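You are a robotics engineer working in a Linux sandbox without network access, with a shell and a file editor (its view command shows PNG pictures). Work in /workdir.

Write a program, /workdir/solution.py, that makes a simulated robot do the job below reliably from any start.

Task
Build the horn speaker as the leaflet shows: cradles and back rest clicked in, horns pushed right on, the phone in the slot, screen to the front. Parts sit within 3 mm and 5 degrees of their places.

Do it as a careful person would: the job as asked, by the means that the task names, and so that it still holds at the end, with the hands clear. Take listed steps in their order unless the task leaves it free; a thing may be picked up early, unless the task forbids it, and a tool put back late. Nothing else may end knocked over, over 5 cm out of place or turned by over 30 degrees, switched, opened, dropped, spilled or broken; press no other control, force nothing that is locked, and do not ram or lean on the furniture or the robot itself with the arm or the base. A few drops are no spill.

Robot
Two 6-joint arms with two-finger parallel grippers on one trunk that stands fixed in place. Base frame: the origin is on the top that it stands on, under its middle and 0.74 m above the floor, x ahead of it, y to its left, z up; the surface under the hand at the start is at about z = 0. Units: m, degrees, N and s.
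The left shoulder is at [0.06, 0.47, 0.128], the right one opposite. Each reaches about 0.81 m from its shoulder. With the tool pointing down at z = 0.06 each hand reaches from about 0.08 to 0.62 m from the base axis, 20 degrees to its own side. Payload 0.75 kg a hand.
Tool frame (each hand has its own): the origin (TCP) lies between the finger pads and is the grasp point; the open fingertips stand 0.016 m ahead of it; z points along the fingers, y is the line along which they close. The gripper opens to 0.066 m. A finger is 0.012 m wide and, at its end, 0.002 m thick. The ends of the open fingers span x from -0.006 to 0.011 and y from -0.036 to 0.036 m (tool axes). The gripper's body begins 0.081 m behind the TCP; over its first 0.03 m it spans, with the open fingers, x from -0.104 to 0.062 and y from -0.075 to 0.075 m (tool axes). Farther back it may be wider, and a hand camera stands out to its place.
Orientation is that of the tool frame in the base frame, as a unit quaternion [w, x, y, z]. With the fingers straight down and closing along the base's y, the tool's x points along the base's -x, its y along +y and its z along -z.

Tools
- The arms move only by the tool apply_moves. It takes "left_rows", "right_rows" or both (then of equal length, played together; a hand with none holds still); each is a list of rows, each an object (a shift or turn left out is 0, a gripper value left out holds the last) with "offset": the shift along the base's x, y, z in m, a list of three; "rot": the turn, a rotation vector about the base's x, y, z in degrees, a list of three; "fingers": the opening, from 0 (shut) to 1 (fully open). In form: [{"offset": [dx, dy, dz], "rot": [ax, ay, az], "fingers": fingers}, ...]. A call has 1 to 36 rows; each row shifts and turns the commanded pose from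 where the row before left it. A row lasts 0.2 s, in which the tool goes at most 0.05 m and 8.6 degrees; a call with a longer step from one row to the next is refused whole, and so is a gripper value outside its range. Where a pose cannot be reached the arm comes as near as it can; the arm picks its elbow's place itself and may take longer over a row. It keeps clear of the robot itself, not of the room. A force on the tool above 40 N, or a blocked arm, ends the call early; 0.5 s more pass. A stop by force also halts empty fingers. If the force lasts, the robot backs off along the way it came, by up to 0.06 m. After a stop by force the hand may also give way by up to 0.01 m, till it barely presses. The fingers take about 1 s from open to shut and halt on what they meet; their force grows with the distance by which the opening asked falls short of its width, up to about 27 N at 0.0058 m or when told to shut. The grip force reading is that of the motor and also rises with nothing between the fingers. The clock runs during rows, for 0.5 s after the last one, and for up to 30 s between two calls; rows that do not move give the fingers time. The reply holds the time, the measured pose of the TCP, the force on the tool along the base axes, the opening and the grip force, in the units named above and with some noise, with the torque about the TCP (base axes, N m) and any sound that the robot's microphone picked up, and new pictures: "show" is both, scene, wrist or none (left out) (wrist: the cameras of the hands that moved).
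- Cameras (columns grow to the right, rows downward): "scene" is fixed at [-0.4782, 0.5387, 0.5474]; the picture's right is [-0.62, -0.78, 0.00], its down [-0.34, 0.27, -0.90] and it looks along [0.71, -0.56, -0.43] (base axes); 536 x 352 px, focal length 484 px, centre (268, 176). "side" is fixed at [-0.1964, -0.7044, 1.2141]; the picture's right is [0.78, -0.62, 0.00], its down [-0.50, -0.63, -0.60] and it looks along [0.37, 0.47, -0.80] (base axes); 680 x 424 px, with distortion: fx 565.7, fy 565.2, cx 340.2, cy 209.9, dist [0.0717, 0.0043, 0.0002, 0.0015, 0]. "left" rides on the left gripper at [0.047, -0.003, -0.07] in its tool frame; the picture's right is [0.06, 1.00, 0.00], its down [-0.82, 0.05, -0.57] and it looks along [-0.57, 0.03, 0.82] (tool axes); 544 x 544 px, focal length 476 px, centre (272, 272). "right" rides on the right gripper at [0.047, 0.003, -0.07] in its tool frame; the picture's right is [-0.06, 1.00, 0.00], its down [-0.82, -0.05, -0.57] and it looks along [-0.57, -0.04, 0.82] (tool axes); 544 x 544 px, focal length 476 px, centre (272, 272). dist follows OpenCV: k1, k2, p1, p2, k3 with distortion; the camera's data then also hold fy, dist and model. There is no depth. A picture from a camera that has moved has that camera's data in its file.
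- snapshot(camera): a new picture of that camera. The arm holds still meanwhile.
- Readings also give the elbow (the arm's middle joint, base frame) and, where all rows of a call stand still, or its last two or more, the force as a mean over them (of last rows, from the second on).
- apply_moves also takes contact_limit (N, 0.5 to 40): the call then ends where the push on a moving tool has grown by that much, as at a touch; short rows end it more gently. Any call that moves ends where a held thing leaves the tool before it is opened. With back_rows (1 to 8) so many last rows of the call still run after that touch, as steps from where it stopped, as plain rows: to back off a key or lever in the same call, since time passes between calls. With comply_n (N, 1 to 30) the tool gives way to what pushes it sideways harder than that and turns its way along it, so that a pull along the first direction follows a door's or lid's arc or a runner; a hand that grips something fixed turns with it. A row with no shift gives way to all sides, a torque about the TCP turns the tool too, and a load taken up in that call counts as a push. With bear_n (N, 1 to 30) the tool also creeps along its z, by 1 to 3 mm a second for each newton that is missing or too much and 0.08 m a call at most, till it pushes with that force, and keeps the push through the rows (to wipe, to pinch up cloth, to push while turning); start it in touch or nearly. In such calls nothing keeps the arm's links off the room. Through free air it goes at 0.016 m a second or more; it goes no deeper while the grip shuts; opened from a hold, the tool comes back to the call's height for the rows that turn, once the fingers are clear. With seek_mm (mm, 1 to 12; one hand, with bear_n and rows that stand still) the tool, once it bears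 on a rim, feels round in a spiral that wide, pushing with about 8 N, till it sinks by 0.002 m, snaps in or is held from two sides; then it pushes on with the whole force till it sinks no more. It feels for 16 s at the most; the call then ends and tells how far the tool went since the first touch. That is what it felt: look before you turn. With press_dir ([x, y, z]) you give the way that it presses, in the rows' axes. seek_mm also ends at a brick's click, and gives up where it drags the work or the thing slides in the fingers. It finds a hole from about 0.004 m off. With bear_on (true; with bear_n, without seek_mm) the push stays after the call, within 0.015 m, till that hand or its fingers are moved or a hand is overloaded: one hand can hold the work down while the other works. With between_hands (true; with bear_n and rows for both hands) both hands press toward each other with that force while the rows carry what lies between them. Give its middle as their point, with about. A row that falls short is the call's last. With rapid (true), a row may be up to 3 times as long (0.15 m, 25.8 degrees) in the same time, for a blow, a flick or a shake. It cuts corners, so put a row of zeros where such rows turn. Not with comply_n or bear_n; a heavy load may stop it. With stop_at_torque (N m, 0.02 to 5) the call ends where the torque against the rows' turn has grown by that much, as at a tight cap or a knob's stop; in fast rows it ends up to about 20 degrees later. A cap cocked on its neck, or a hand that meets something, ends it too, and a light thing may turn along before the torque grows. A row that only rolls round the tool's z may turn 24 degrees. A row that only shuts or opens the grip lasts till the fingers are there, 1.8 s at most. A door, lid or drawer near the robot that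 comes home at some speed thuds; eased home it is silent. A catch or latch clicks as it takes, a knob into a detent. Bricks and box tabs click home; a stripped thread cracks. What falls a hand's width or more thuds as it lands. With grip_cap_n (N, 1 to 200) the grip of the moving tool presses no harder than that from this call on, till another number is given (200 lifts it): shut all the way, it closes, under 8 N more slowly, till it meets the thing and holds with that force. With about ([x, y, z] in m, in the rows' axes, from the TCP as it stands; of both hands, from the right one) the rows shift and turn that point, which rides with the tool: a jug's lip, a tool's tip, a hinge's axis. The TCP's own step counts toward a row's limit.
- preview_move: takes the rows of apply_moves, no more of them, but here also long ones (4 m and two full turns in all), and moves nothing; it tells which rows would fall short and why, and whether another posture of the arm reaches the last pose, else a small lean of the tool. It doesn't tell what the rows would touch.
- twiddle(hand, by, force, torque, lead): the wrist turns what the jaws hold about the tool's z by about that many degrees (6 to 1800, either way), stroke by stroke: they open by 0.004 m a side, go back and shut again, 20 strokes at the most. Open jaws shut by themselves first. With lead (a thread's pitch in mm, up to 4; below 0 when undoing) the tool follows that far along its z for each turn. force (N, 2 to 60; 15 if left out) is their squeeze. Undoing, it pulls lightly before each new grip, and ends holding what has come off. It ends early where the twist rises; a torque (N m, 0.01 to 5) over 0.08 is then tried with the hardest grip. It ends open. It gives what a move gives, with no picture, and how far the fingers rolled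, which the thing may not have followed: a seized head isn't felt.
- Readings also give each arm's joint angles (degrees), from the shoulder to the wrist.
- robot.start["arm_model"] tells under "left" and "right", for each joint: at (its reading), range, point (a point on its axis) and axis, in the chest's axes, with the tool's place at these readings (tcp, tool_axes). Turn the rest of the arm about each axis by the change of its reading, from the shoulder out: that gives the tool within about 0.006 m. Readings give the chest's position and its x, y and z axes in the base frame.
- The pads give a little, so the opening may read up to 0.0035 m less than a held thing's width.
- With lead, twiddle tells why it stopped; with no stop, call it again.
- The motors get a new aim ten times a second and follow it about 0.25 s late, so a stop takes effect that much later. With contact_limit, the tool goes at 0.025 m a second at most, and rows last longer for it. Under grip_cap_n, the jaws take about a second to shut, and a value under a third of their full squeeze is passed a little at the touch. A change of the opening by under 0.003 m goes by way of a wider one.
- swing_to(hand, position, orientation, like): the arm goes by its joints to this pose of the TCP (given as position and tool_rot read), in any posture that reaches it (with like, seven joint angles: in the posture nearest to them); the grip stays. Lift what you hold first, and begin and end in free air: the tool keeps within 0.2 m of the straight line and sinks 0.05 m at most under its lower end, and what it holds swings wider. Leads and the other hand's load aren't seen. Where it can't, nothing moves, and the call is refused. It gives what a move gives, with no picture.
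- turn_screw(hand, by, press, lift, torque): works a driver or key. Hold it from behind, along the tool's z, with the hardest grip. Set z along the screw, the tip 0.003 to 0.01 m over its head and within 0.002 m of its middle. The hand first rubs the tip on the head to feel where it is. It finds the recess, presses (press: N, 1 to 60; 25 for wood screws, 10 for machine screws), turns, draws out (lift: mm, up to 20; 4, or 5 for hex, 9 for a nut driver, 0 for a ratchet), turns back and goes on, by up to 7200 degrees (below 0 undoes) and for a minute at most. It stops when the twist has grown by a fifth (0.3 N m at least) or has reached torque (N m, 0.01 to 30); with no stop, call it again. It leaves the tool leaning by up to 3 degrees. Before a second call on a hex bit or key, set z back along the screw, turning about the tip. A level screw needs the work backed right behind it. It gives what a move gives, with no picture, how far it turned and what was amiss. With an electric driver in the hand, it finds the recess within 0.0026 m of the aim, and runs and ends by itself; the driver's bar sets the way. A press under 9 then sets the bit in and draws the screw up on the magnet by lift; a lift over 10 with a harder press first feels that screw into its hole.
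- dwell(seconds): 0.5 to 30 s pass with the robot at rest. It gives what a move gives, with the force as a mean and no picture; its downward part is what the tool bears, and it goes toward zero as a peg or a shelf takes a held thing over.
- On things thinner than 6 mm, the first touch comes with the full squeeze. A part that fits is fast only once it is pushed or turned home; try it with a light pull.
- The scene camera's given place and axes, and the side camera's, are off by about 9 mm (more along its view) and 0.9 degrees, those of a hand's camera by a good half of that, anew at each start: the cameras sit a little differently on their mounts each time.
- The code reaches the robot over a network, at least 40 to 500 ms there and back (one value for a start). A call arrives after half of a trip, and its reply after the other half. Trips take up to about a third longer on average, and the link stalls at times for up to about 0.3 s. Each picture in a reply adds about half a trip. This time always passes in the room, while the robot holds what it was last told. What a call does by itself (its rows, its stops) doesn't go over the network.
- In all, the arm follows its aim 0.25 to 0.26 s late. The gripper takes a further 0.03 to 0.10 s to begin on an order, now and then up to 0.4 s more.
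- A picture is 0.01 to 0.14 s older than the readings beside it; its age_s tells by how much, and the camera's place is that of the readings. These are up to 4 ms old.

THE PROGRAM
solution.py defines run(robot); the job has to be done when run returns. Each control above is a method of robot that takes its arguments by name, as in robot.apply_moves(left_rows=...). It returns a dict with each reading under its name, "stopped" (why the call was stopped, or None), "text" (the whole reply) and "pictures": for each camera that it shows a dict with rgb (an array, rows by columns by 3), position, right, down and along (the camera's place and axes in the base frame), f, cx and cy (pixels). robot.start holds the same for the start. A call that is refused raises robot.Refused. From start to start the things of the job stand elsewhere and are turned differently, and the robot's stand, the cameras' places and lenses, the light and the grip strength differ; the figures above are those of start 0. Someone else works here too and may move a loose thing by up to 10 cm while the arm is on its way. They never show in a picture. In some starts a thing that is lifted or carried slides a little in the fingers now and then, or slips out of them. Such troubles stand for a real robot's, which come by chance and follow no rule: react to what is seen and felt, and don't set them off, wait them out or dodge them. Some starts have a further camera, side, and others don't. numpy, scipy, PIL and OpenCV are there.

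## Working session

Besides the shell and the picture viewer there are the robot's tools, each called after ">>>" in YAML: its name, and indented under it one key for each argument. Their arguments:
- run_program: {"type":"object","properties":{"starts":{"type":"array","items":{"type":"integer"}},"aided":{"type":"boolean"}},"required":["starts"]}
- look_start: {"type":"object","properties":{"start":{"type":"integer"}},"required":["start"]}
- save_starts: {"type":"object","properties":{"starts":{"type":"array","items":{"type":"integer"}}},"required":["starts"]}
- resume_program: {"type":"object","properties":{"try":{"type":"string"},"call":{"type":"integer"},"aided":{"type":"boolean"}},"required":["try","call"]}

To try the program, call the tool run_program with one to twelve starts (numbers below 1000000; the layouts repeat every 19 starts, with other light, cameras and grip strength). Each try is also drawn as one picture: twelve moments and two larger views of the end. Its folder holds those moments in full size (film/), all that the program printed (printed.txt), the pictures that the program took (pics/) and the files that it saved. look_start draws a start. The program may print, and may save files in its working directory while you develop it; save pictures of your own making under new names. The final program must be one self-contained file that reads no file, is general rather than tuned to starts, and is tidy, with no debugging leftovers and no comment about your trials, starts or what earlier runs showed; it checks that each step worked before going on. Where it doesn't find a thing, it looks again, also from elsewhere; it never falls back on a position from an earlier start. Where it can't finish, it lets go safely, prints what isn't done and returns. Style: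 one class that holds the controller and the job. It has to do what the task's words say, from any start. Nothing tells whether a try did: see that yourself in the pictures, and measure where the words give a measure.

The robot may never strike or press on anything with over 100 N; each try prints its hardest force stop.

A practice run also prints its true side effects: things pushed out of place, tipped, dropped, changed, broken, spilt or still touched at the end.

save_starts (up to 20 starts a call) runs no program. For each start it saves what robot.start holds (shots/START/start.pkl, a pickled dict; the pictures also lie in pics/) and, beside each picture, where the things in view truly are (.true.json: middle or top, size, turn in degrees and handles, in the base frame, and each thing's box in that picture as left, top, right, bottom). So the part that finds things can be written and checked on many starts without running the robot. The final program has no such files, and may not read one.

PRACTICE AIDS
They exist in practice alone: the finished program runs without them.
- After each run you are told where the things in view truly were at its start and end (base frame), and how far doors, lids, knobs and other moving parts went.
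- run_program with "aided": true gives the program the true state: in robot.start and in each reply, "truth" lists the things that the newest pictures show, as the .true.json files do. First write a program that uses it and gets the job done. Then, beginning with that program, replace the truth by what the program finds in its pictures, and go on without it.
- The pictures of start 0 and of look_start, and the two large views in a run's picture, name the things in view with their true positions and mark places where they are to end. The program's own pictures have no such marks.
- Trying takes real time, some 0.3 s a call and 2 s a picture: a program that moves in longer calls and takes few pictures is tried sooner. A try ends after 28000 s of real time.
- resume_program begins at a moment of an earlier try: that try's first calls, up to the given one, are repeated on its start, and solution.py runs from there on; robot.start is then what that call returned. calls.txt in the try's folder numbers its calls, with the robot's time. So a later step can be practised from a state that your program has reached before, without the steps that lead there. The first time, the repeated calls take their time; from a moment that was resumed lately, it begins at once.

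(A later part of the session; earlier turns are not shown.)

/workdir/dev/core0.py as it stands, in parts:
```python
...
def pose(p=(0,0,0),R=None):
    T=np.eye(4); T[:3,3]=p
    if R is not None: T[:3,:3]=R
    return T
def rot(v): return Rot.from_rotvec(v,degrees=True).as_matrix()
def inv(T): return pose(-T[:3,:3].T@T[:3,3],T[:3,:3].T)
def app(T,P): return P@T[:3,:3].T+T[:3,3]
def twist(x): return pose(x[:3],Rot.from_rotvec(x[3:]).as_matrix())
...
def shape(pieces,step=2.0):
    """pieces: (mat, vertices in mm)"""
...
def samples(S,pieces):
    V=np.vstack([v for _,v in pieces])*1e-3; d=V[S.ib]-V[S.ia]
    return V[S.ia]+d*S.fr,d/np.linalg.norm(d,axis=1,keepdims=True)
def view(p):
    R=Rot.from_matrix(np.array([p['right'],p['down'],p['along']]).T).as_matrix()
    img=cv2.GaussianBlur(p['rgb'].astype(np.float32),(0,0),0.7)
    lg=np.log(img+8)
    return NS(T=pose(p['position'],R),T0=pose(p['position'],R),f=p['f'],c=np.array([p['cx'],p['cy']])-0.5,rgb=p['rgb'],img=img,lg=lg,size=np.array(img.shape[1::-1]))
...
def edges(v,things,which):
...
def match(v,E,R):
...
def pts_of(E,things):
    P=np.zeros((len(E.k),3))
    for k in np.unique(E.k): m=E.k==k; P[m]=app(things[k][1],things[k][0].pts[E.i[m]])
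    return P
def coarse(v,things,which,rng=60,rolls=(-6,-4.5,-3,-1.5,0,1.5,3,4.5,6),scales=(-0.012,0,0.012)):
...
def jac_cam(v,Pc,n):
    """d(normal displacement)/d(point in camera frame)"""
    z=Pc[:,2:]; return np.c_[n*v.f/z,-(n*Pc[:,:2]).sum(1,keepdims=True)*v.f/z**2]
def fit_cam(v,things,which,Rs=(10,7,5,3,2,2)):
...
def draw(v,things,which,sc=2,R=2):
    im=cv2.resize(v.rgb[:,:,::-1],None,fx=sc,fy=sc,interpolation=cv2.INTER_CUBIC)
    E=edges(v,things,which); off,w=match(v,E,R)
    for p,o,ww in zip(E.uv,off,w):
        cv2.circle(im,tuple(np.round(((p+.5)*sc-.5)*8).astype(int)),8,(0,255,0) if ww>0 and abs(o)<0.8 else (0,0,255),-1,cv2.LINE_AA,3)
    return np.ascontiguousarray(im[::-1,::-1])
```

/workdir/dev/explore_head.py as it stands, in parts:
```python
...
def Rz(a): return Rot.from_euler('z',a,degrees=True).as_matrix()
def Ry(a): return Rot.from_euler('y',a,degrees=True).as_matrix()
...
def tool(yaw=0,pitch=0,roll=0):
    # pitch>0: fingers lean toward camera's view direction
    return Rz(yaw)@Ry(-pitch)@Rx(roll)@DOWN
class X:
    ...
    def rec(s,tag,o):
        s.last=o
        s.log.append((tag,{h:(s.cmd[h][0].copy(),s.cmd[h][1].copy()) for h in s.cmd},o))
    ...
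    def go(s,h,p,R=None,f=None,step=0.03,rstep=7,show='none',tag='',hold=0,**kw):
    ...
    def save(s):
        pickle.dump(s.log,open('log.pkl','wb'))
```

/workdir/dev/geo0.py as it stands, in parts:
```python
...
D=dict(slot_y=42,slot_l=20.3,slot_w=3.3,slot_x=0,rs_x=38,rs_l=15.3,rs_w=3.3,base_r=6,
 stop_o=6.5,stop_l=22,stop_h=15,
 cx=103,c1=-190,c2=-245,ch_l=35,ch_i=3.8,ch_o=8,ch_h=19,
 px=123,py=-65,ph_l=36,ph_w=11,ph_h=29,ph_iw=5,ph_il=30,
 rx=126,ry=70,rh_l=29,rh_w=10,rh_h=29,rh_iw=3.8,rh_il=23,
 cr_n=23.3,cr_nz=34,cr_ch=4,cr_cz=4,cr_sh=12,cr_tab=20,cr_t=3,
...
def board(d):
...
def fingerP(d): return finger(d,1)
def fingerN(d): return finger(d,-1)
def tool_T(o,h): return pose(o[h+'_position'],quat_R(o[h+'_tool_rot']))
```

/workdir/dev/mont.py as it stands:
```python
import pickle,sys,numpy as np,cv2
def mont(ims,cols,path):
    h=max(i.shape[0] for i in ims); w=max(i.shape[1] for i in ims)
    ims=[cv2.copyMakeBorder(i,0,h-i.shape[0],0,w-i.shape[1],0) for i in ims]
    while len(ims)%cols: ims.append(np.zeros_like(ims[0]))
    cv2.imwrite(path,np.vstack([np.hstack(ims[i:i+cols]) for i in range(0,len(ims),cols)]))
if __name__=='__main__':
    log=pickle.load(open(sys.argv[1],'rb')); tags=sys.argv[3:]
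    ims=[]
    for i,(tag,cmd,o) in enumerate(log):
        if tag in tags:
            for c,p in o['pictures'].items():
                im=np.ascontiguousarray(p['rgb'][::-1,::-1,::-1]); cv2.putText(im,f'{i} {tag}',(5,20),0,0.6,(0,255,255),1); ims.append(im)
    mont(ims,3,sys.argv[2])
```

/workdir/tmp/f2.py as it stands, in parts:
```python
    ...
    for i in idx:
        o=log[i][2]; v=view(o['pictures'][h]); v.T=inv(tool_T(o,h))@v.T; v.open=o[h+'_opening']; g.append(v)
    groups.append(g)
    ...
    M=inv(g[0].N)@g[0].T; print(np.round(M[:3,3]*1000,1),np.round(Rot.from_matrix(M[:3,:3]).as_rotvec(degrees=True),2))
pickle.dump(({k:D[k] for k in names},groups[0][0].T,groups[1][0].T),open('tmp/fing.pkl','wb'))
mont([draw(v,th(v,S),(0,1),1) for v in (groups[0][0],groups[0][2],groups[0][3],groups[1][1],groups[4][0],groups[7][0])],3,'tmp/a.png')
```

View /workdir/tmp/a.png

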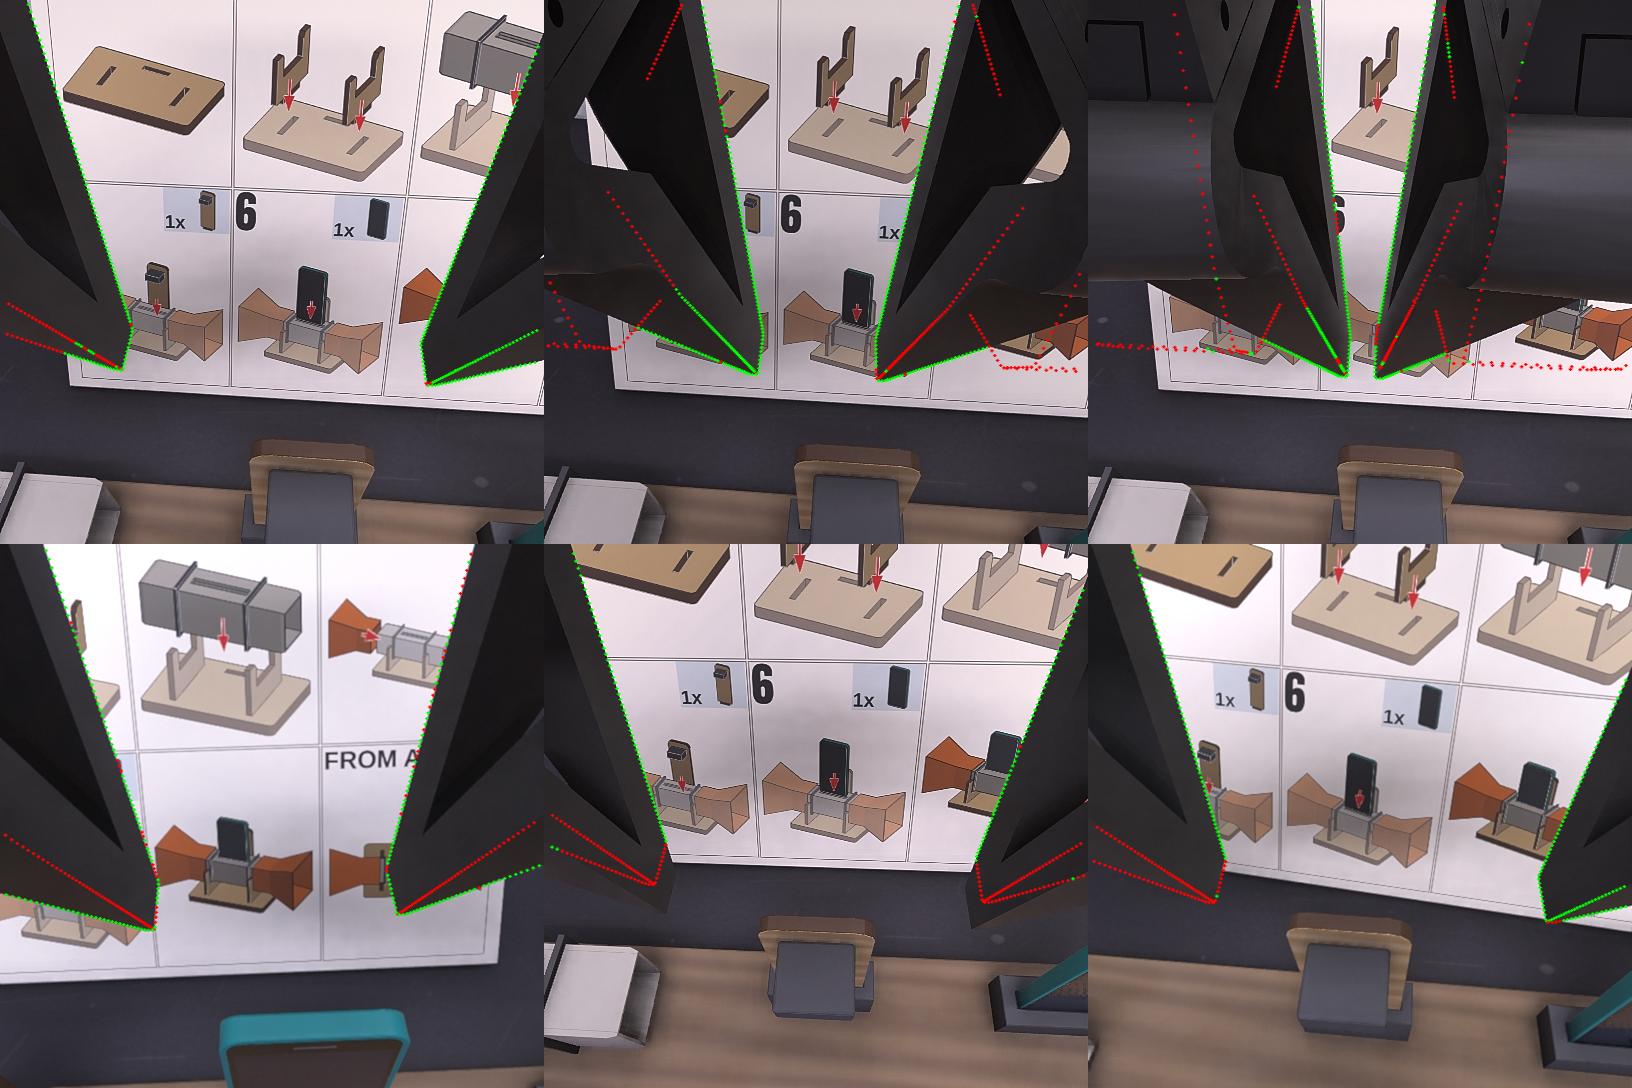

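```bash
cd /workdir; cat >> dev/geo0.py <<'E'
D.update(ft0=0.3,ft1=10.3,ftz=16,fty=0,ftw=1.5,fb0=-23.8,fyi=6.6,fyo=21.5,fm1=19.4,fmi=4.1,fmo=21.5,fbx=28)
D.update(stop_o=8.4,stop_l=24,rs_x=35,slot_y=43,d_w=22,h_n=24.5,h_in=22.3,cr_n=22.3,cr_nz=35,ph_w=11.5,ph_h=27,rh_h=33,rx=125,r_p0=101,r_p1=114,h_sx0=10,h_sx1=26,h_sw=18,cr_sh=11,ch_h=18,d_in=19.5,ch_sl=20.5)
E
cat > tmp/f3.py <<'E'
import sys,pickle,time; sys.path.insert(0,'dev')
from geo0 import *
from mont import mont
_,ML,MR=pickle.load(open('tmp/fing.pkl','rb')); MT=dict(left=ML,right=MR)
B=pose((0.18,-0.045,0))
fs=[board,base,cradle,cradle,duct,horn,horn,phone,rest]
Ts=[B,B,B@pose((.103,-.19,.01)),B@pose((.103,-.245,.01)),pose((.293,.2,.035)),pose((.1705,.23,.053)),pose((.1705,-.32,.053)),B@pose((.123,-.065,.009)),B@pose((.125,.07,.009),rot((0,-2,0)))]
SF=[shape(fingerP(D)),shape(fingerN(D))]
S=[shape(f(D)) for f in fs]
def th(v): return list(zip(S,Ts))+[(SF[k],v.T@inv(MT[v.h])@pose((0,s*v.open/2,0))) for k,s in((0,1),(1,-1))]
V=[]
for run,idx in (('003',(6,7,8,9,10,11,12,14,15,16,17,18,19,21)),('004',(10,11,12,13,14,15,16,17,20,21,30,31,32,33,34))):
    log=pickle.load(open(f'runs/{run}_start5/log.pkl','rb'))
    for i in idx:
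        o=log[i][2]; h=list(o['pictures'])[0]; v=view(o['pictures'][h]); v.h=h; v.open=o[h+'_opening']; v.tool=tool_T(o,h); v.T=v.tool@MT[h]; v.q=o[h+'_joint angles']; v.tag=(run,i)
        s=coarse(v,th(v),range(9),rng=48,scales=(-0.005,0.005)); q=fit_cam(v,th(v),range(9)); V.append(v)
names=[k for k in D if not k.startswith('f') and k not in('h_l','h_m','cr_t','cr_tab','r_tab','r_sh','ch_sl')]
D0=dict(D); nv=len(V); nn=len(names); n=nn+6*nv+6*9
for R in (6,5,4,4,3,3,2,2,2):
    S=[shape(f(D)) for f in fs]
    dS=[np.array([(samples(S[k],f({**D,nm:D[nm]+.01}))[0]-S[k].pts)/.01 for nm in names]) for k,f in enumerate(fs)]
    Js=[];offs=[];ws=[]
    for vi,v in enumerate(V):
        t=th(v); E=edges(v,t,range(9)); off,w=match(v,E,R); P=pts_of(E,t); Pc=app(inv(v.T),P); a=jac_cam(v,Pc,E.n)
        J=np.zeros((len(a),n),np.float32); J[:,nn+6*vi:nn+6*vi+6]=np.c_[a,np.cross(Pc,a)]
        aw=a@v.T[:3,:3].T
        for k in range(9):
            m=E.k==k; ao=aw[m]@Ts[k][:3,:3]
            J[m,:nn]=(ao[None]*dS[k][:,E.i[m]]).sum(2).T
            J[m,nn+6*nv+6*k:nn+6*nv+6*k+6]=np.c_[ao,np.cross(S[k].pts[E.i[m]],ao)]
        g=w>0; Js.append(J[g]);offs.append(off[g]);ws.append(w[g])
    J=np.vstack(Js).astype(float);off=np.concatenate(offs);w=np.concatenate(ws)
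    pr=np.r_[np.full(nn,1/2.**2),np.tile([1/0.01**2]*3+[1/0.05**2]*3,nv),[1e14]*6,[1e6,1e6,1e14,1e10,1e10,1e3],np.tile([1/0.002**2]*2+[1/0.00002**2]+[1/0.02**2]*3,7)]
    x=np.zeros(n)
    for it in range(4):
        r=off-J@x; W=w/(1+(r/(0.25*R))**2); H=J.T@(J*W[:,None])+np.diag(pr); x=np.linalg.solve(H,J.T@(W*off))
    for j,nm in enumerate(names): D[nm]+=x[j]
    for vi,v in enumerate(V): v.T=v.T@inv(twist(x[nn+6*vi:][:6]))
    for k in range(9): Ts[k]=Ts[k]@twist(x[nn+6*nv+6*k:][:6])
    print(R,np.median(np.abs(r)))
sd=np.sqrt(np.diag(np.linalg.inv(H)))
print(', '.join(f'{k}={D[k]:.2f}({sd[j]:.2f})' for j,k in enumerate(names)))
for f,T in zip(fs,Ts): M=inv(B)@T; print(f.__name__,np.round(M[:3,3]*1000,2),np.round(Rot.from_matrix(M[:3,:3]).as_rotvec(degrees=True),2))
for v in V:
    t=v.T@inv(MT[v.h]); M=inv(v.tool)@t
    print(v.h[0],v.tag,np.round(v.q).astype(int)[[0,1,3,4,5,6]],np.round((t-v.tool)[:3,3]*1000,1),np.round(Rot.from_matrix(t[:3,:3]@v.tool[:3,:3].T).as_rotvec(degrees=True),1),np.round(Rot.from_matrix(M[:3,:3]).as_rotvec(degrees=True),1))
pickle.dump((D,Ts,[(v.h,v.tag,v.q,v.tool,v.T) for v in V]),open('tmp/ba.pkl','wb'))
mont([draw(V[k],th(V[k]),range(9),1) for k in (2,3,4,9,11,12,18,22,27)],3,'tmp/a.png')
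E
time python3 tmp/f3.py
```

```text
6 0.2690102257154908
5 0.25625900589006967
4 0.24185552717653544
4 0.24002702977003706
3 0.2304424274273989
3 0.23001082333559428
2 0.21067549323093282
2 0.21055314809736606
2 0.20955692985501326
slot_y=42.97(0.03), slot_l=20.17(0.05), slot_w=3.13(0.03), slot_x=-0.09(0.05), rs_x=34.94(0.03), rs_l=15.20(0.08), rs_w=3.22(0.03), base_r=5.89(0.06), stop_o=8.48(0.02), stop_l=24.47(0.04), stop_h=15.02(0.04), cx=103.11(0.07), c1=-190.02(0.05), c2=-244.98(0.06), ch_l=35.00(0.06), ch_i=3.90(0.05), ch_o=8.93(0.03), ch_h=18.11(0.05), px=123.02(0.04), py=-64.99(0.04), ph_l=36.90(0.04), ph_w=12.98(0.03), ph_h=31.01(0.05), ph_iw=4.77(0.05), ph_il=29.81(0.11), rx=126.96(0.04), ry=69.98(0.04), rh_l=27.89(0.04), rh_w=9.99(0.03), rh_h=42.82(0.07), rh_iw=4.10(0.08), rh_il=22.54(0.15), cr_n=22.61(0.04), cr_nz=33.89(0.07), cr_ch=3.60(0.09), cr_cz=4.69(0.17), cr_sh=3.01(0.34), d_w=22.06(0.02), d_f0=35.58(0.03), d_f1=39.01(0.03), d_sl=29.99(0.08), d_sw=4.93(0.03), d_sx=-0.02(0.03), d_ch=1.63(0.06), d_cl=0.17(0.06), d_in=20.45(0.06), h_n=25.08(0.02), h_nl=33.88(0.17), h_in=22.58(0.05), h_sx0=15.05(0.14), h_sx1=30.91(0.07), h_sw=19.73(0.09), p_r=6.79(0.27), r_r=5.11(0.38), r_pw=14.66(0.06), r_p0=101.51(0.09), r_p1=114.06(0.07), r_pd=28.78(0.07)
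board [ 0.  0. -0.] [-0. -0. -0.]
base [ 0.   -0.02 -0.  ] [ 0.    0.   -0.03]
cradle [ 103.13 -190.18    9.95] [-0.44 -0.14 -0.09]
cradle [ 103.11 -244.88    9.95] [-0.03 -0.1   0.04]
duct [113.01 245.18  34.96] [ 0.24 -0.02  0.  ]
horn [ -9.59 275.1   53.03] [ 0.2  -0.1  -0.05]
horn [  -9.61 -274.94   53.06] [-0.07 -0.1   0.03]
phone [122.89 -64.96   9.09] [-0.04  0.    0.08]
rest [127.32  70.12   9.14] [ 0.1  -1.52  0.  ]
l ('003', 6) [ 69  48  15  29 123  84] [ 8.3 10.4  5.4] [ 0.5  1.6 -0.7] [-0.7  1.6  0.4]
l ('003', 7) [68 39 55 24 96 69] [5.1 6.5 7.1] [0.4 2.5 0.3] [-0.2  2.5 -0.4]
l ('003', 8) [ 72  18  88   3  72 -18] [2.5 4.2 3.4] [0.3 3.  1.4] [ 2.9  0.3 -1.6]
l ('003', 9) [ 54  11  86   4  82 -37] [0.7 3.6 3. ] [-0.4  3.1  1.1] [ 3.1 -0.4 -1.3]
l ('003', 10) [ 35  -9 117   5  72 -57] [-0.4 -0.1  1.4] [-1.2  3.   1.5] [ 2.9 -1.3 -1.7]
l ('003', 11) [38  8 93 16 99 38] [1.5 2.4 5.3] [-0.5  2.3  0.8] [ 0.8  2.3 -0.6]
l ('003', 12) [ 49 -13 109  20 100  50] [2.4 3.5 5.8] [-0.1  2.8  0.5] [ 0.3  2.8 -0.4]
r ('003', 14) [ 34   5 103  16  97  33] [ 0.1  2.5 -2.3] [ 1.2 -2.1  1. ] [-0.6 -2.1 -1.5]
r ('003', 15) [ 26 -17 125   1  73 -64] [-0.6  3.7  0.2] [ 0.8 -1.4  1.8] [ 1.4 -0.7 -1.8]
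r ('003', 16) [ 11 -19 134  18  64 -86] [-0.4  1.7  0.3] [ 0.4 -1.8  1.3] [ 1.4 -0.3 -1.8]
r ('003', 17) [ 48   3  94   1  84 -42] [-1.3  5.4  0.5] [ 1.3 -0.9  1.6] [ 0.9 -1.2 -1.6]
r ('003', 18) [ 69  -3 104  -8  72  51] [-1.1  5.7  0.9] [ 1.1 -1.   1.9] [-1.  -1.4 -1.7]
r ('003', 19) [ 29 -45 136   1  89 -61] [-0.5  3.8  0.1] [ 0.8 -1.2  1.6] [ 1.2 -0.8 -1.7]
r ('003', 21) [  32  -23  124    0   81 -127] [-1.9  3.2  0. ] [ 0.6 -0.8  1.7] [ 0.8  0.5 -1.7]
l ('004', 10) [81 16 94 -3 61 23] [5.1 5.1 2.7] [0.6 2.6 1.8] [ 1.7  1.8 -2.1]
l ('004', 11) [ 68   7  98   5  68 -24] [2.1 4.1 2.9] [0.1 3.1 1.4] [ 2.8  0.  -1.8]
l ('004', 12) [71 10 92 -6 71 42] [3.9 6.2 1.8] [0.1 2.5 1.6] [ 0.9  2.2 -1.8]
l ('004', 13) [ 78  19  81 -15  77  81] [5.4 8.4 1.3] [0.6 2.2 1.9] [-1.1  2.2 -1.6]
l ('004', 14) [ 58  -1 105   5  63 -14] [2.4 3.1 2. ] [-0.4  3.   1.3] [ 2.6  0.6 -2. ]
l ('004', 15) [ 55  -9 117   1  72  34] [1.7 3.5 1.9] [-0.   2.6  1.6] [ 0.9  2.5 -1.6]
l ('004', 16) [ 38  -6 106   0  82 -92] [-1.9  1.3  1.7] [-0.9  3.2  1.3] [ 1.8 -2.8 -1.2]
l ('004', 17) [ 39 -41 136   9  79 -53] [-0.9 -0.9  2.5] [-1.2  3.2  0.8] [ 3.  -1.3 -1.4]
l ('004', 20) [ 75   9  90  -4  90 165] [1.7 9.  3.9] [1.2 2.6 1.5] [-2.8 -1.3 -0.9]
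l ('004', 21) [ 63   8  92  -1  81 123] [2.2 7.4 1.9] [0.7 2.7 1.5] [-2.7  0.7 -1.4]
r ('004', 30) [77 17 88  9 78 74] [-1.1  4.9 -0.9] [ 1.6 -0.9  1.4] [-1.4 -0.9 -1.7]
r ('004', 31) [ 62  -8 116   6  64 -31] [-2.1  6.1  0.5] [ 1.5 -1.1  1.6] [ 0.8 -1.5 -1.8]
r ('004', 32) [ 62  -9 114  -2  67  17] [-1.5  5.7  1.4] [ 1.1 -1.3  1.7] [-0.1 -1.7 -1.8]
r ('004', 33) [ 43 -20 128   1  72  -3] [-0.3  4.8  0.1] [ 1.  -1.7  1.7] [ 0.4 -1.9 -1.7]
r ('004', 34) [ 60 -22 120   0  82  60] [-0.9  4.9  0.1] [ 0.9 -1.4  1.7] [-0.9 -1.4 -1.7]
real	0m52.286s
user	0m55.268s
sys	0m3.113s
```

View /workdir/tmp/a.png

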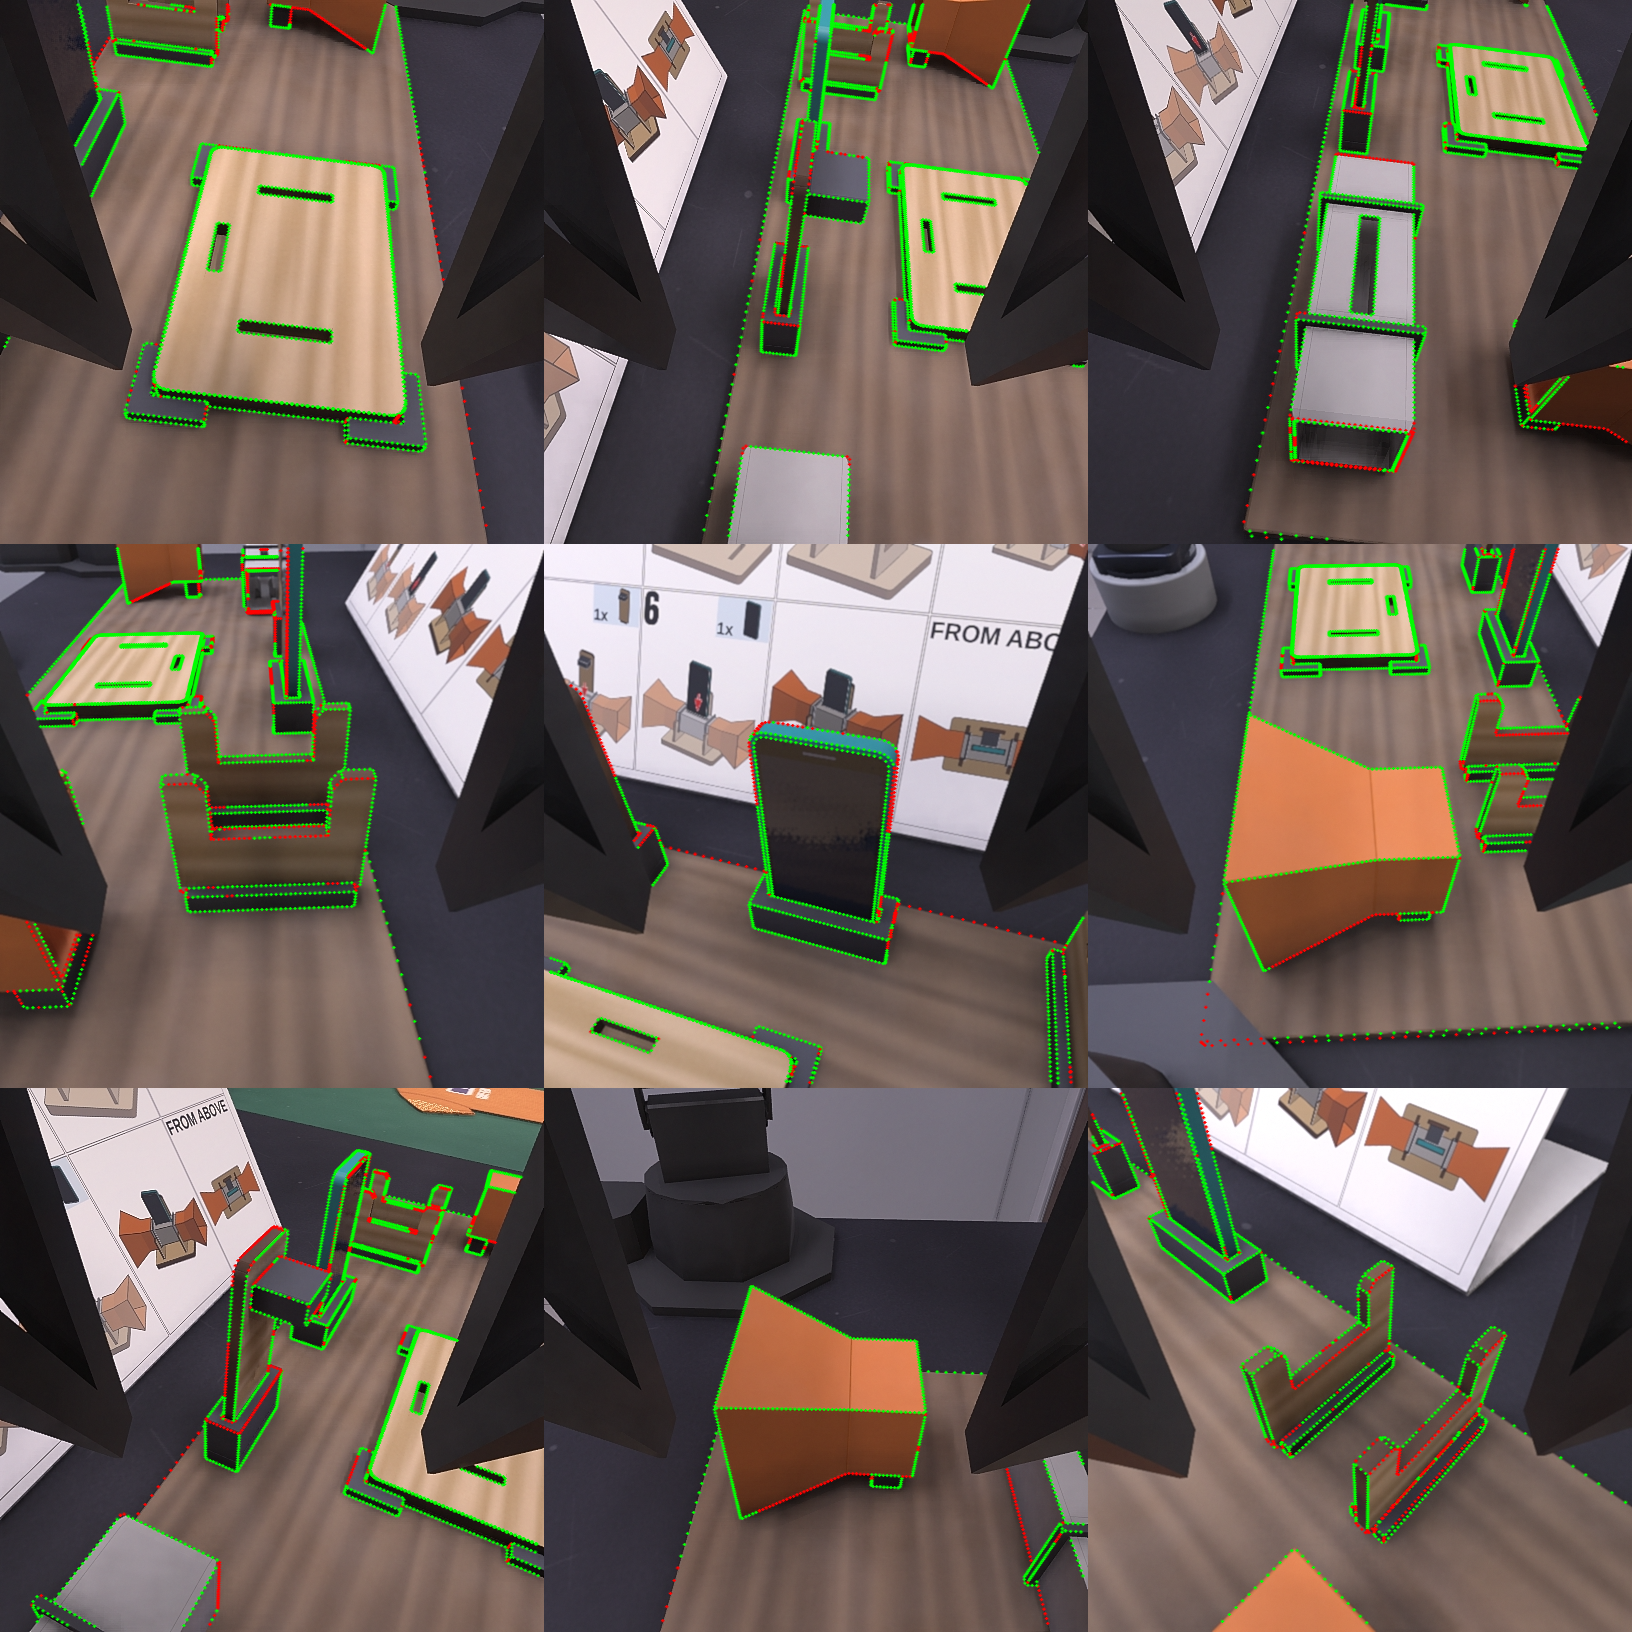

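```bash
cd /workdir
cat > tmp/k1.py <<'E'
import sys,pickle; sys.path.insert(0,'dev')
from geo0 import *
np.set_printoptions(suppress=True,linewidth=160)
_,ML,MR=pickle.load(open('tmp/fing.pkl','rb')); MT=dict(left=ML,right=MR)
D,Ts,V=pickle.load(open('tmp/ba.pkl','rb'))
am=pickle.load(open('shots/5/start.pkl','rb'))['arm_model']
def fk(h,q):
    m=am[h]; T=pose((0,0,.128)); out=[]
    for j in(0,1,3,4,5,6):
        p=np.array(m['point'][j]);a=np.array(m['axis'][j]); out.append((app(T,p),T[:3,:3]@a))
        R=rot(a*(q[j]-m['at'][j])); T=T@pose(p-R@p,R)
    return T@pose(m['tcp'],np.array(m['tool_axes']).T),out
for h in('left','right'):
    rows=[];ys=[]
    for hh,tag,q,tool,T in V:
        if hh!=h: continue
        t=T@inv(MT[h]); F,ax=fk(h,q); p=tool[:3,3]
        y=np.r_[(t[:3,3]-p)*1000,Rot.from_matrix(t[:3,:3]@tool[:3,:3].T).as_rotvec(degrees=True)*4]
        J=np.array([np.r_[np.cross(a,p-c)*17.45,a*4] for c,a in ax]).T
        mass=[((ax[1][0]+ax[2][0])/2,.8,1),((ax[2][0]+ax[4][0])/2,.8,2),(p-.12*tool[:3,2],.9,5)]
        tq=np.array([sum(np.cross(c-ax[j][0],[0,0,-9.8*m])@ax[j][1] for c,m,k in mass if j<=k) for j in range(6)])
        Tl=np.zeros((6,6)); Tl[:3,:3]=tool[:3,:3]; Tl[3:,3:]=tool[:3,:3]*4
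        Bs=np.array([np.r_[e,0,0,0] for e in np.eye(3)]+[np.r_[np.cross(e,p-ax[1][0])*17.45,e*4] for e in np.eye(3)]).T
        rows.append(dict(J=J,G=J*tq,T=Tl,B=Bs,S=J*np.sign(tq),Q=J*np.radians(np.array(q)[[0,1,3,4,5,6]]-[50,0,100,0,80,0]),C=J*np.cos(np.radians(np.array(q)[[0,1,3,4,5,6]])),Sn=J*np.sin(np.radians(np.array(q)[[0,1,3,4,5,6]]))));ys.append(y)
    print(h,'fk err',np.round((F-tool)[:3,3]*1000,2))
    y=np.concatenate(ys)
    for ks in(['J'],['J','G'],['J','T'],['J','B'],['J','G','T'],['J','Q'],['J','G','T','B'],['J','G','T','B','Q']):
        A=np.vstack([np.hstack([r[k] for k in ks]) for r in rows]); x=np.linalg.solve(A.T@A+0.05*np.eye(A.shape[1]),A.T@y); r=(y-A@x).reshape(-1,6)
        print(ks,'rms',np.round(r.std(0)/[1,1,1,4,4,4],2),np.round(x,2) if len(ks)<4 else '')
E
python3 tmp/k1.py
```

```text
left fk err [ 62.44 385.97 -19.31]
['J'] rms [1.47 1.71 1.07 0.44 0.33 0.07] [-1.68  0.18 -0.75  2.32  2.08 -0.65]
['J', 'G'] rms [1.53 1.55 0.66 0.31 0.36 0.07] [-1.7   0.81  0.67  2.4   2.05 -0.7   0.   -0.1  -0.39  1.1  -1.62  0.05]
['J', 'T'] rms [1.48 0.76 1.03 0.34 0.12 0.07] [-1.54  0.16 -0.66  2.27  2.19 -0.24 -1.84  0.96 -0.23  0.25 -0.36  0.26]
['J', 'B'] rms [0.89 1.23 0.49 0.31 0.25 0.08] [-0.34 -0.1  -0.62  1.97  2.38  0.39  6.13  0.84 -2.71 -0.4   0.33  0.34]
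['J', 'G', 'T'] rms [1.45 0.87 0.52 0.24 0.17 0.05] [-1.56  0.8   0.49  2.32  2.03 -0.53  0.   -0.09 -0.29  0.54 -1.22  0.04 -1.63  0.76 -1.13  0.23 -0.37  0.03]
['J', 'Q'] rms [1.21 1.52 0.87 0.35 0.34 0.06] [-1.69  0.3  -0.7   2.4   1.96 -0.72 -0.03 -0.96 -0.56 -0.76  0.48  0.01]
['J', 'G', 'T', 'B'] rms [0.26 0.23 0.28 0.09 0.1  0.04] 
['J', 'G', 'T', 'B', 'Q'] rms [0.21 0.19 0.26 0.09 0.09 0.05] 
right fk err [-0.02 -0.09 -0.01]
['J'] rms [1.75 0.92 0.79 0.2  0.36 0.08] [ 0.73 -0.47  0.44 -0.15 -1.55 -0.96]
['J', 'G'] rms [1.71 0.98 0.5  0.21 0.38 0.07] [ 0.72 -0.65  1.14 -0.14 -1.53 -0.97  0.    0.04 -0.19  0.14  0.65  0.02]
['J', 'T'] rms [0.86 0.9  0.65 0.14 0.15 0.08] [ 0.62 -0.42  0.5  -0.22 -1.44 -0.43 -1.43  1.36 -0.56  0.   -0.45 -0.62]
['J', 'B'] rms [0.77 0.65 0.39 0.17 0.33 0.06] [-0.05  0.32  0.28 -0.2  -1.58 -1.76 -4.4   2.43  0.33  0.41 -0.44 -0.05]
['J', 'G', 'T'] rms [0.82 0.89 0.44 0.17 0.14 0.09] [ 0.62 -0.63  0.59 -0.21 -1.26 -0.39  0.    0.04 -0.06  0.55  0.35  0.03 -1.42  1.35  0.27 -0.03 -0.45 -0.66]
['J', 'Q'] rms [1.09 1.14 0.64 0.23 0.39 0.13] [ 0.74 -0.34  0.25 -0.15 -1.5  -0.94 -0.31  0.73  0.61 -0.14  0.35 -0.05]
['J', 'G', 'T', 'B'] rms [0.2  0.24 0.27 0.07 0.09 0.06] 
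['J', 'G', 'T', 'B', 'Q'] rms [0.22 0.23 0.25 0.07 0.09 0.05] 
```

```bash
cd /workdir
cat dev/explore_head.py > solution.py; cat >> solution.py <<'E'
C=np.array([[0,0,1],[0,1,0],[-1,0,0.]]); L1=np.hypot(.3,.05955); OFF=np.degrees(np.arctan2(.05955,.3)); L2=.3; LT=.1998
def SH(h): return np.array([0.06,0.47 if h=='left' else -0.47,0.128])
def ik(h,p,R):
    d=np.array(p)-LT*R[:,2]-SH(h); r=np.linalg.norm(d); a=np.degrees(np.arctan2(d[1],d[0]))
    up=np.degrees(np.arccos(d[2]/r)-np.arccos((L1**2+r*r-L2**2)/(2*L1*r))); bend=np.degrees(np.arccos((r*r-L1**2-L2**2)/(2*L1*L2)))
    F=Rz(a)@Ry(up+bend-90)
    return np.r_[a,up-OFF,bend+OFF,Rot.from_matrix(F.T@R@C.T).as_euler('XYX',degrees=True)]
def fk(h,q):
    U=Rz(q[0])@Ry(q[1]+OFF); F=Rz(q[0])@Ry(q[1]+q[2]-90); R=F@Rot.from_euler('XYX',q[3:],degrees=True).as_matrix()@C
    return SH(h)+L1*U[:,2]+L2*F[:,0]+LT*R[:,2],R
def run(robot):
    import io,contextlib
    np.set_printoptions(suppress=True,linewidth=170,precision=2)
    x=X(robot); h='right'
    x.go('left',[0.25,0.3,0.25],tool(0,0))
    x.go(h,[0.17,-0.1,0.2],tool(0,0))
    x.go(h,[0.17,-0.05,0.08],tool(0,0),hold=2)
    q0=ik(h,*x.cmd[h]); print(q0,x.last[h+'_joint angles'],ik(h,*x.pose(h)))
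    def st(dq,tag='',**kw):
        with contextlib.redirect_stdout(io.StringIO()): x.go(h,*fk(h,q0+dq),**kw)
        q=ik(h,*x.pose(h)); print(tag,x.last['time_s'],np.round(dq,2),'meas',q-q0,'lag',q0+dq-q)
    u=np.array([.1,.1,.15,.3,.3,.3])
    for k in list(range(1,11))+list(range(9,-11,-1)): st(u*k)
    for i in range(3):
        x.rec('d',robot.dwell(seconds=3)); print('dwell',ik(h,*x.pose(h))-q0)
    for k in (10,-10,20,-20,0): st(u*k,'big')
    st(u*20,'slow',step=0.002); st(u*-20,'slow',step=0.002); st(u*0,'hold',hold=5)
    # what a contact stop does to the command
    p,R=x.cmd[h]
    x.go(h,[0.17,-0.045,0.06],R,f=0,hold=5)
    for lim in (3,6):
        o=x.go(h,[0.17,-0.045,0.01],R,contact_limit=lim,step=0.004); print(o['text'][:300])
        print(x.pose(h)[0])
        o=robot.apply_moves(right_rows=[dict(offset=[0,0,0])]*3); print(o['right_position'],o['right_wrist_force'])
        o=robot.apply_moves(right_rows=[dict(offset=[0,0,0.01])]*3); print(o['right_position'],o['right_wrist_force'])
        x.rec('u',o); x.cmd[h]=(x.pose(h)[0],R)
    print(robot.preview_move(right_rows=[dict(offset=[0,0.3,0])]))
    o=robot.snapshot(camera='left'); print({k:(v if k!='pictures' else list(v)) for k,v in o.items() if k!='truth'})
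    x.save()
E
```

```text
(no output)
```

>>> run_program:
  starts: [5]
  aided: true

```text
start 5: the program crashed; ended at 56 s after 43 calls; force stops 0; side effects: none; picture: runs/005_start5/film.png
truly, at the start (base frame, m): grey sound duct middle [0.293, 0.2, 0.035], turned -90.0 degrees; orange horn middle [0.17, 0.23, 0.053], turned -90.0 degrees; orange horn middle [0.171, -0.32, 0.053], turned -90.0 degrees; teal phone middle [0.303, -0.11, 0.071], turned -90.0 degrees; notched cradle middle [0.283, -0.235, 0.04], turned -90.0 degrees; notched cradle middle [0.283, -0.29, 0.04], turned -90.0 degrees; padded back rest middle [0.293, 0.025, 0.073], turned -90.0 degrees; speaker parts board middle [0.215, -0.045, 0.022], turned -90.0 degrees; speaker leaflet middle [0.487, -0.028, 0.133], turned -90.0 degrees; slotted speaker base middle [0.18, -0.045, 0.015], turned -90.0 degrees
truly, at the end (base frame, m): grey sound duct middle [0.293, 0.2, 0.035], turned -90.0 degrees; orange horn middle [0.17, 0.23, 0.053], turned -90.0 degrees; orange horn middle [0.171, -0.32, 0.053], turned -90.0 degrees; teal phone middle [0.303, -0.11, 0.071], turned -90.0 degrees; notched cradle middle [0.283, -0.235, 0.04], turned -90.0 degrees; notched cradle middle [0.283, -0.29, 0.04], turned -90.0 degrees; padded back rest middle [0.293, 0.025, 0.073], turned -90.0 degrees; slotted speaker base middle [0.18, -0.045, 0.015], turned -90.0 degrees; speaker parts board middle [0.215, -0.045, 0.022], turned -90.0 degrees; speaker leaflet middle [0.487, -0.028, 0.133], turned -90.0 degrees
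meas [ 0.12  0.27  0.16 -2.12 -1.55 -0.43] lag [-0.62 -0.77 -0.91  0.62  0.05 -1.07]
 28.6 [-0.6 -0.6 -0.9 -1.8 -1.8 -1.8] meas [ 0.11  0.16  0.21 -2.66 -1.86 -0.8 ] lag [-0.71 -0.76 -1.11  0.86  0.06 -1.  ]
 29.5 [-0.7  -0.7  -1.05 -2.1  -2.1  -2.1 ] meas [ 0.06  0.07  0.05 -3.13 -2.21 -0.9 ] lag [-0.76 -0.77 -1.1   1.03  0.11 -1.2 ]
 30.3 [-0.8 -0.8 -1.2 -2.4 -2.4 -2.4] meas [-0.1   0.04 -0.34 -3.34 -2.34 -1.21] lag [-0.7  -0.84 -0.86  0.94 -0.06 -1.19]
 31.2 [-0.9  -0.9  -1.35 -2.7  -2.7  -2.7 ] meas [-0.21 -0.05 -0.42 -3.5  -2.46 -1.83] lag [-0.69 -0.85 -0.93  0.8  -0.24 -0.87]
 32.0 [-1.  -1.  -1.5 -3.  -3.  -3. ] meas [-0.46 -0.12 -0.55 -3.67 -2.93 -2.24] lag [-0.54 -0.88 -0.95  0.67 -0.07 -0.76]
dwell [-0.5  -0.27 -0.53 -3.84 -3.07 -2.21]
dwell [-0.49 -0.29 -0.7  -3.92 -3.03 -2.18]
dwell [-0.55 -0.24 -0.93 -3.79 -2.83 -2.3 ]
big 43.8 [1.  1.  1.5 3.  3.  3. ] meas [1.15 0.19 1.52 1.76 3.11 3.38] lag [-0.15  0.81 -0.02  1.24 -0.11 -0.38]
big 44.8 [-1.  -1.  -1.5 -3.  -3.  -3. ] meas [-0.45 -0.32 -0.46 -3.55 -2.78 -2.17] lag [-0.55 -0.68 -1.04  0.55 -0.22 -0.83]
big 46.2 [2. 2. 3. 6. 6. 6.] meas [2.32 1.45 3.02 4.94 6.16 6.65] lag [-0.32  0.55 -0.02  1.06 -0.16 -0.65]
big 47.6 [-2. -2. -3. -6. -6. -6.] meas [-1.42 -1.14 -1.79 -6.41 -5.73 -4.99] lag [-0.58 -0.86 -1.21  0.41 -0.27 -1.01]
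big 48.8 [0. 0. 0. 0. 0. 0.] meas [ 0.3  -0.53 -0.16 -1.01  0.21  0.44] lag [-0.3   0.53  0.16  1.01 -0.21 -0.44]
slow 55.4 [2. 2. 3. 6. 6. 6.] meas [2.11 1.58 2.79 4.87 6.5  6.61] lag [-0.11  0.42  0.21  1.13 -0.5  -0.61]
Traceback (most recent call last):
  File "solution.py", line 67, in run
    st(u*20,'slow',step=0.002); st(u*-20,'slow',step=0.002); st(u*0,'hold',hold=5)
                                ~~^^^^^^^^^^^^^^^^^^^^^^^^^
  File "solution.py", line 60, in st
    with contextlib.redirect_stdout(io.StringIO()): x.go(h,*fk(h,q0+dq),**kw)
                                                    ~~~~^^^^^^^^^^^^^^^^^^^^^
  File "solution.py", line 29, in go
    o=s.r.apply_moves(**{h+'_rows':rows},show=show,**kw)
Refused: the rows must be a list of 1 to 36 entries
```

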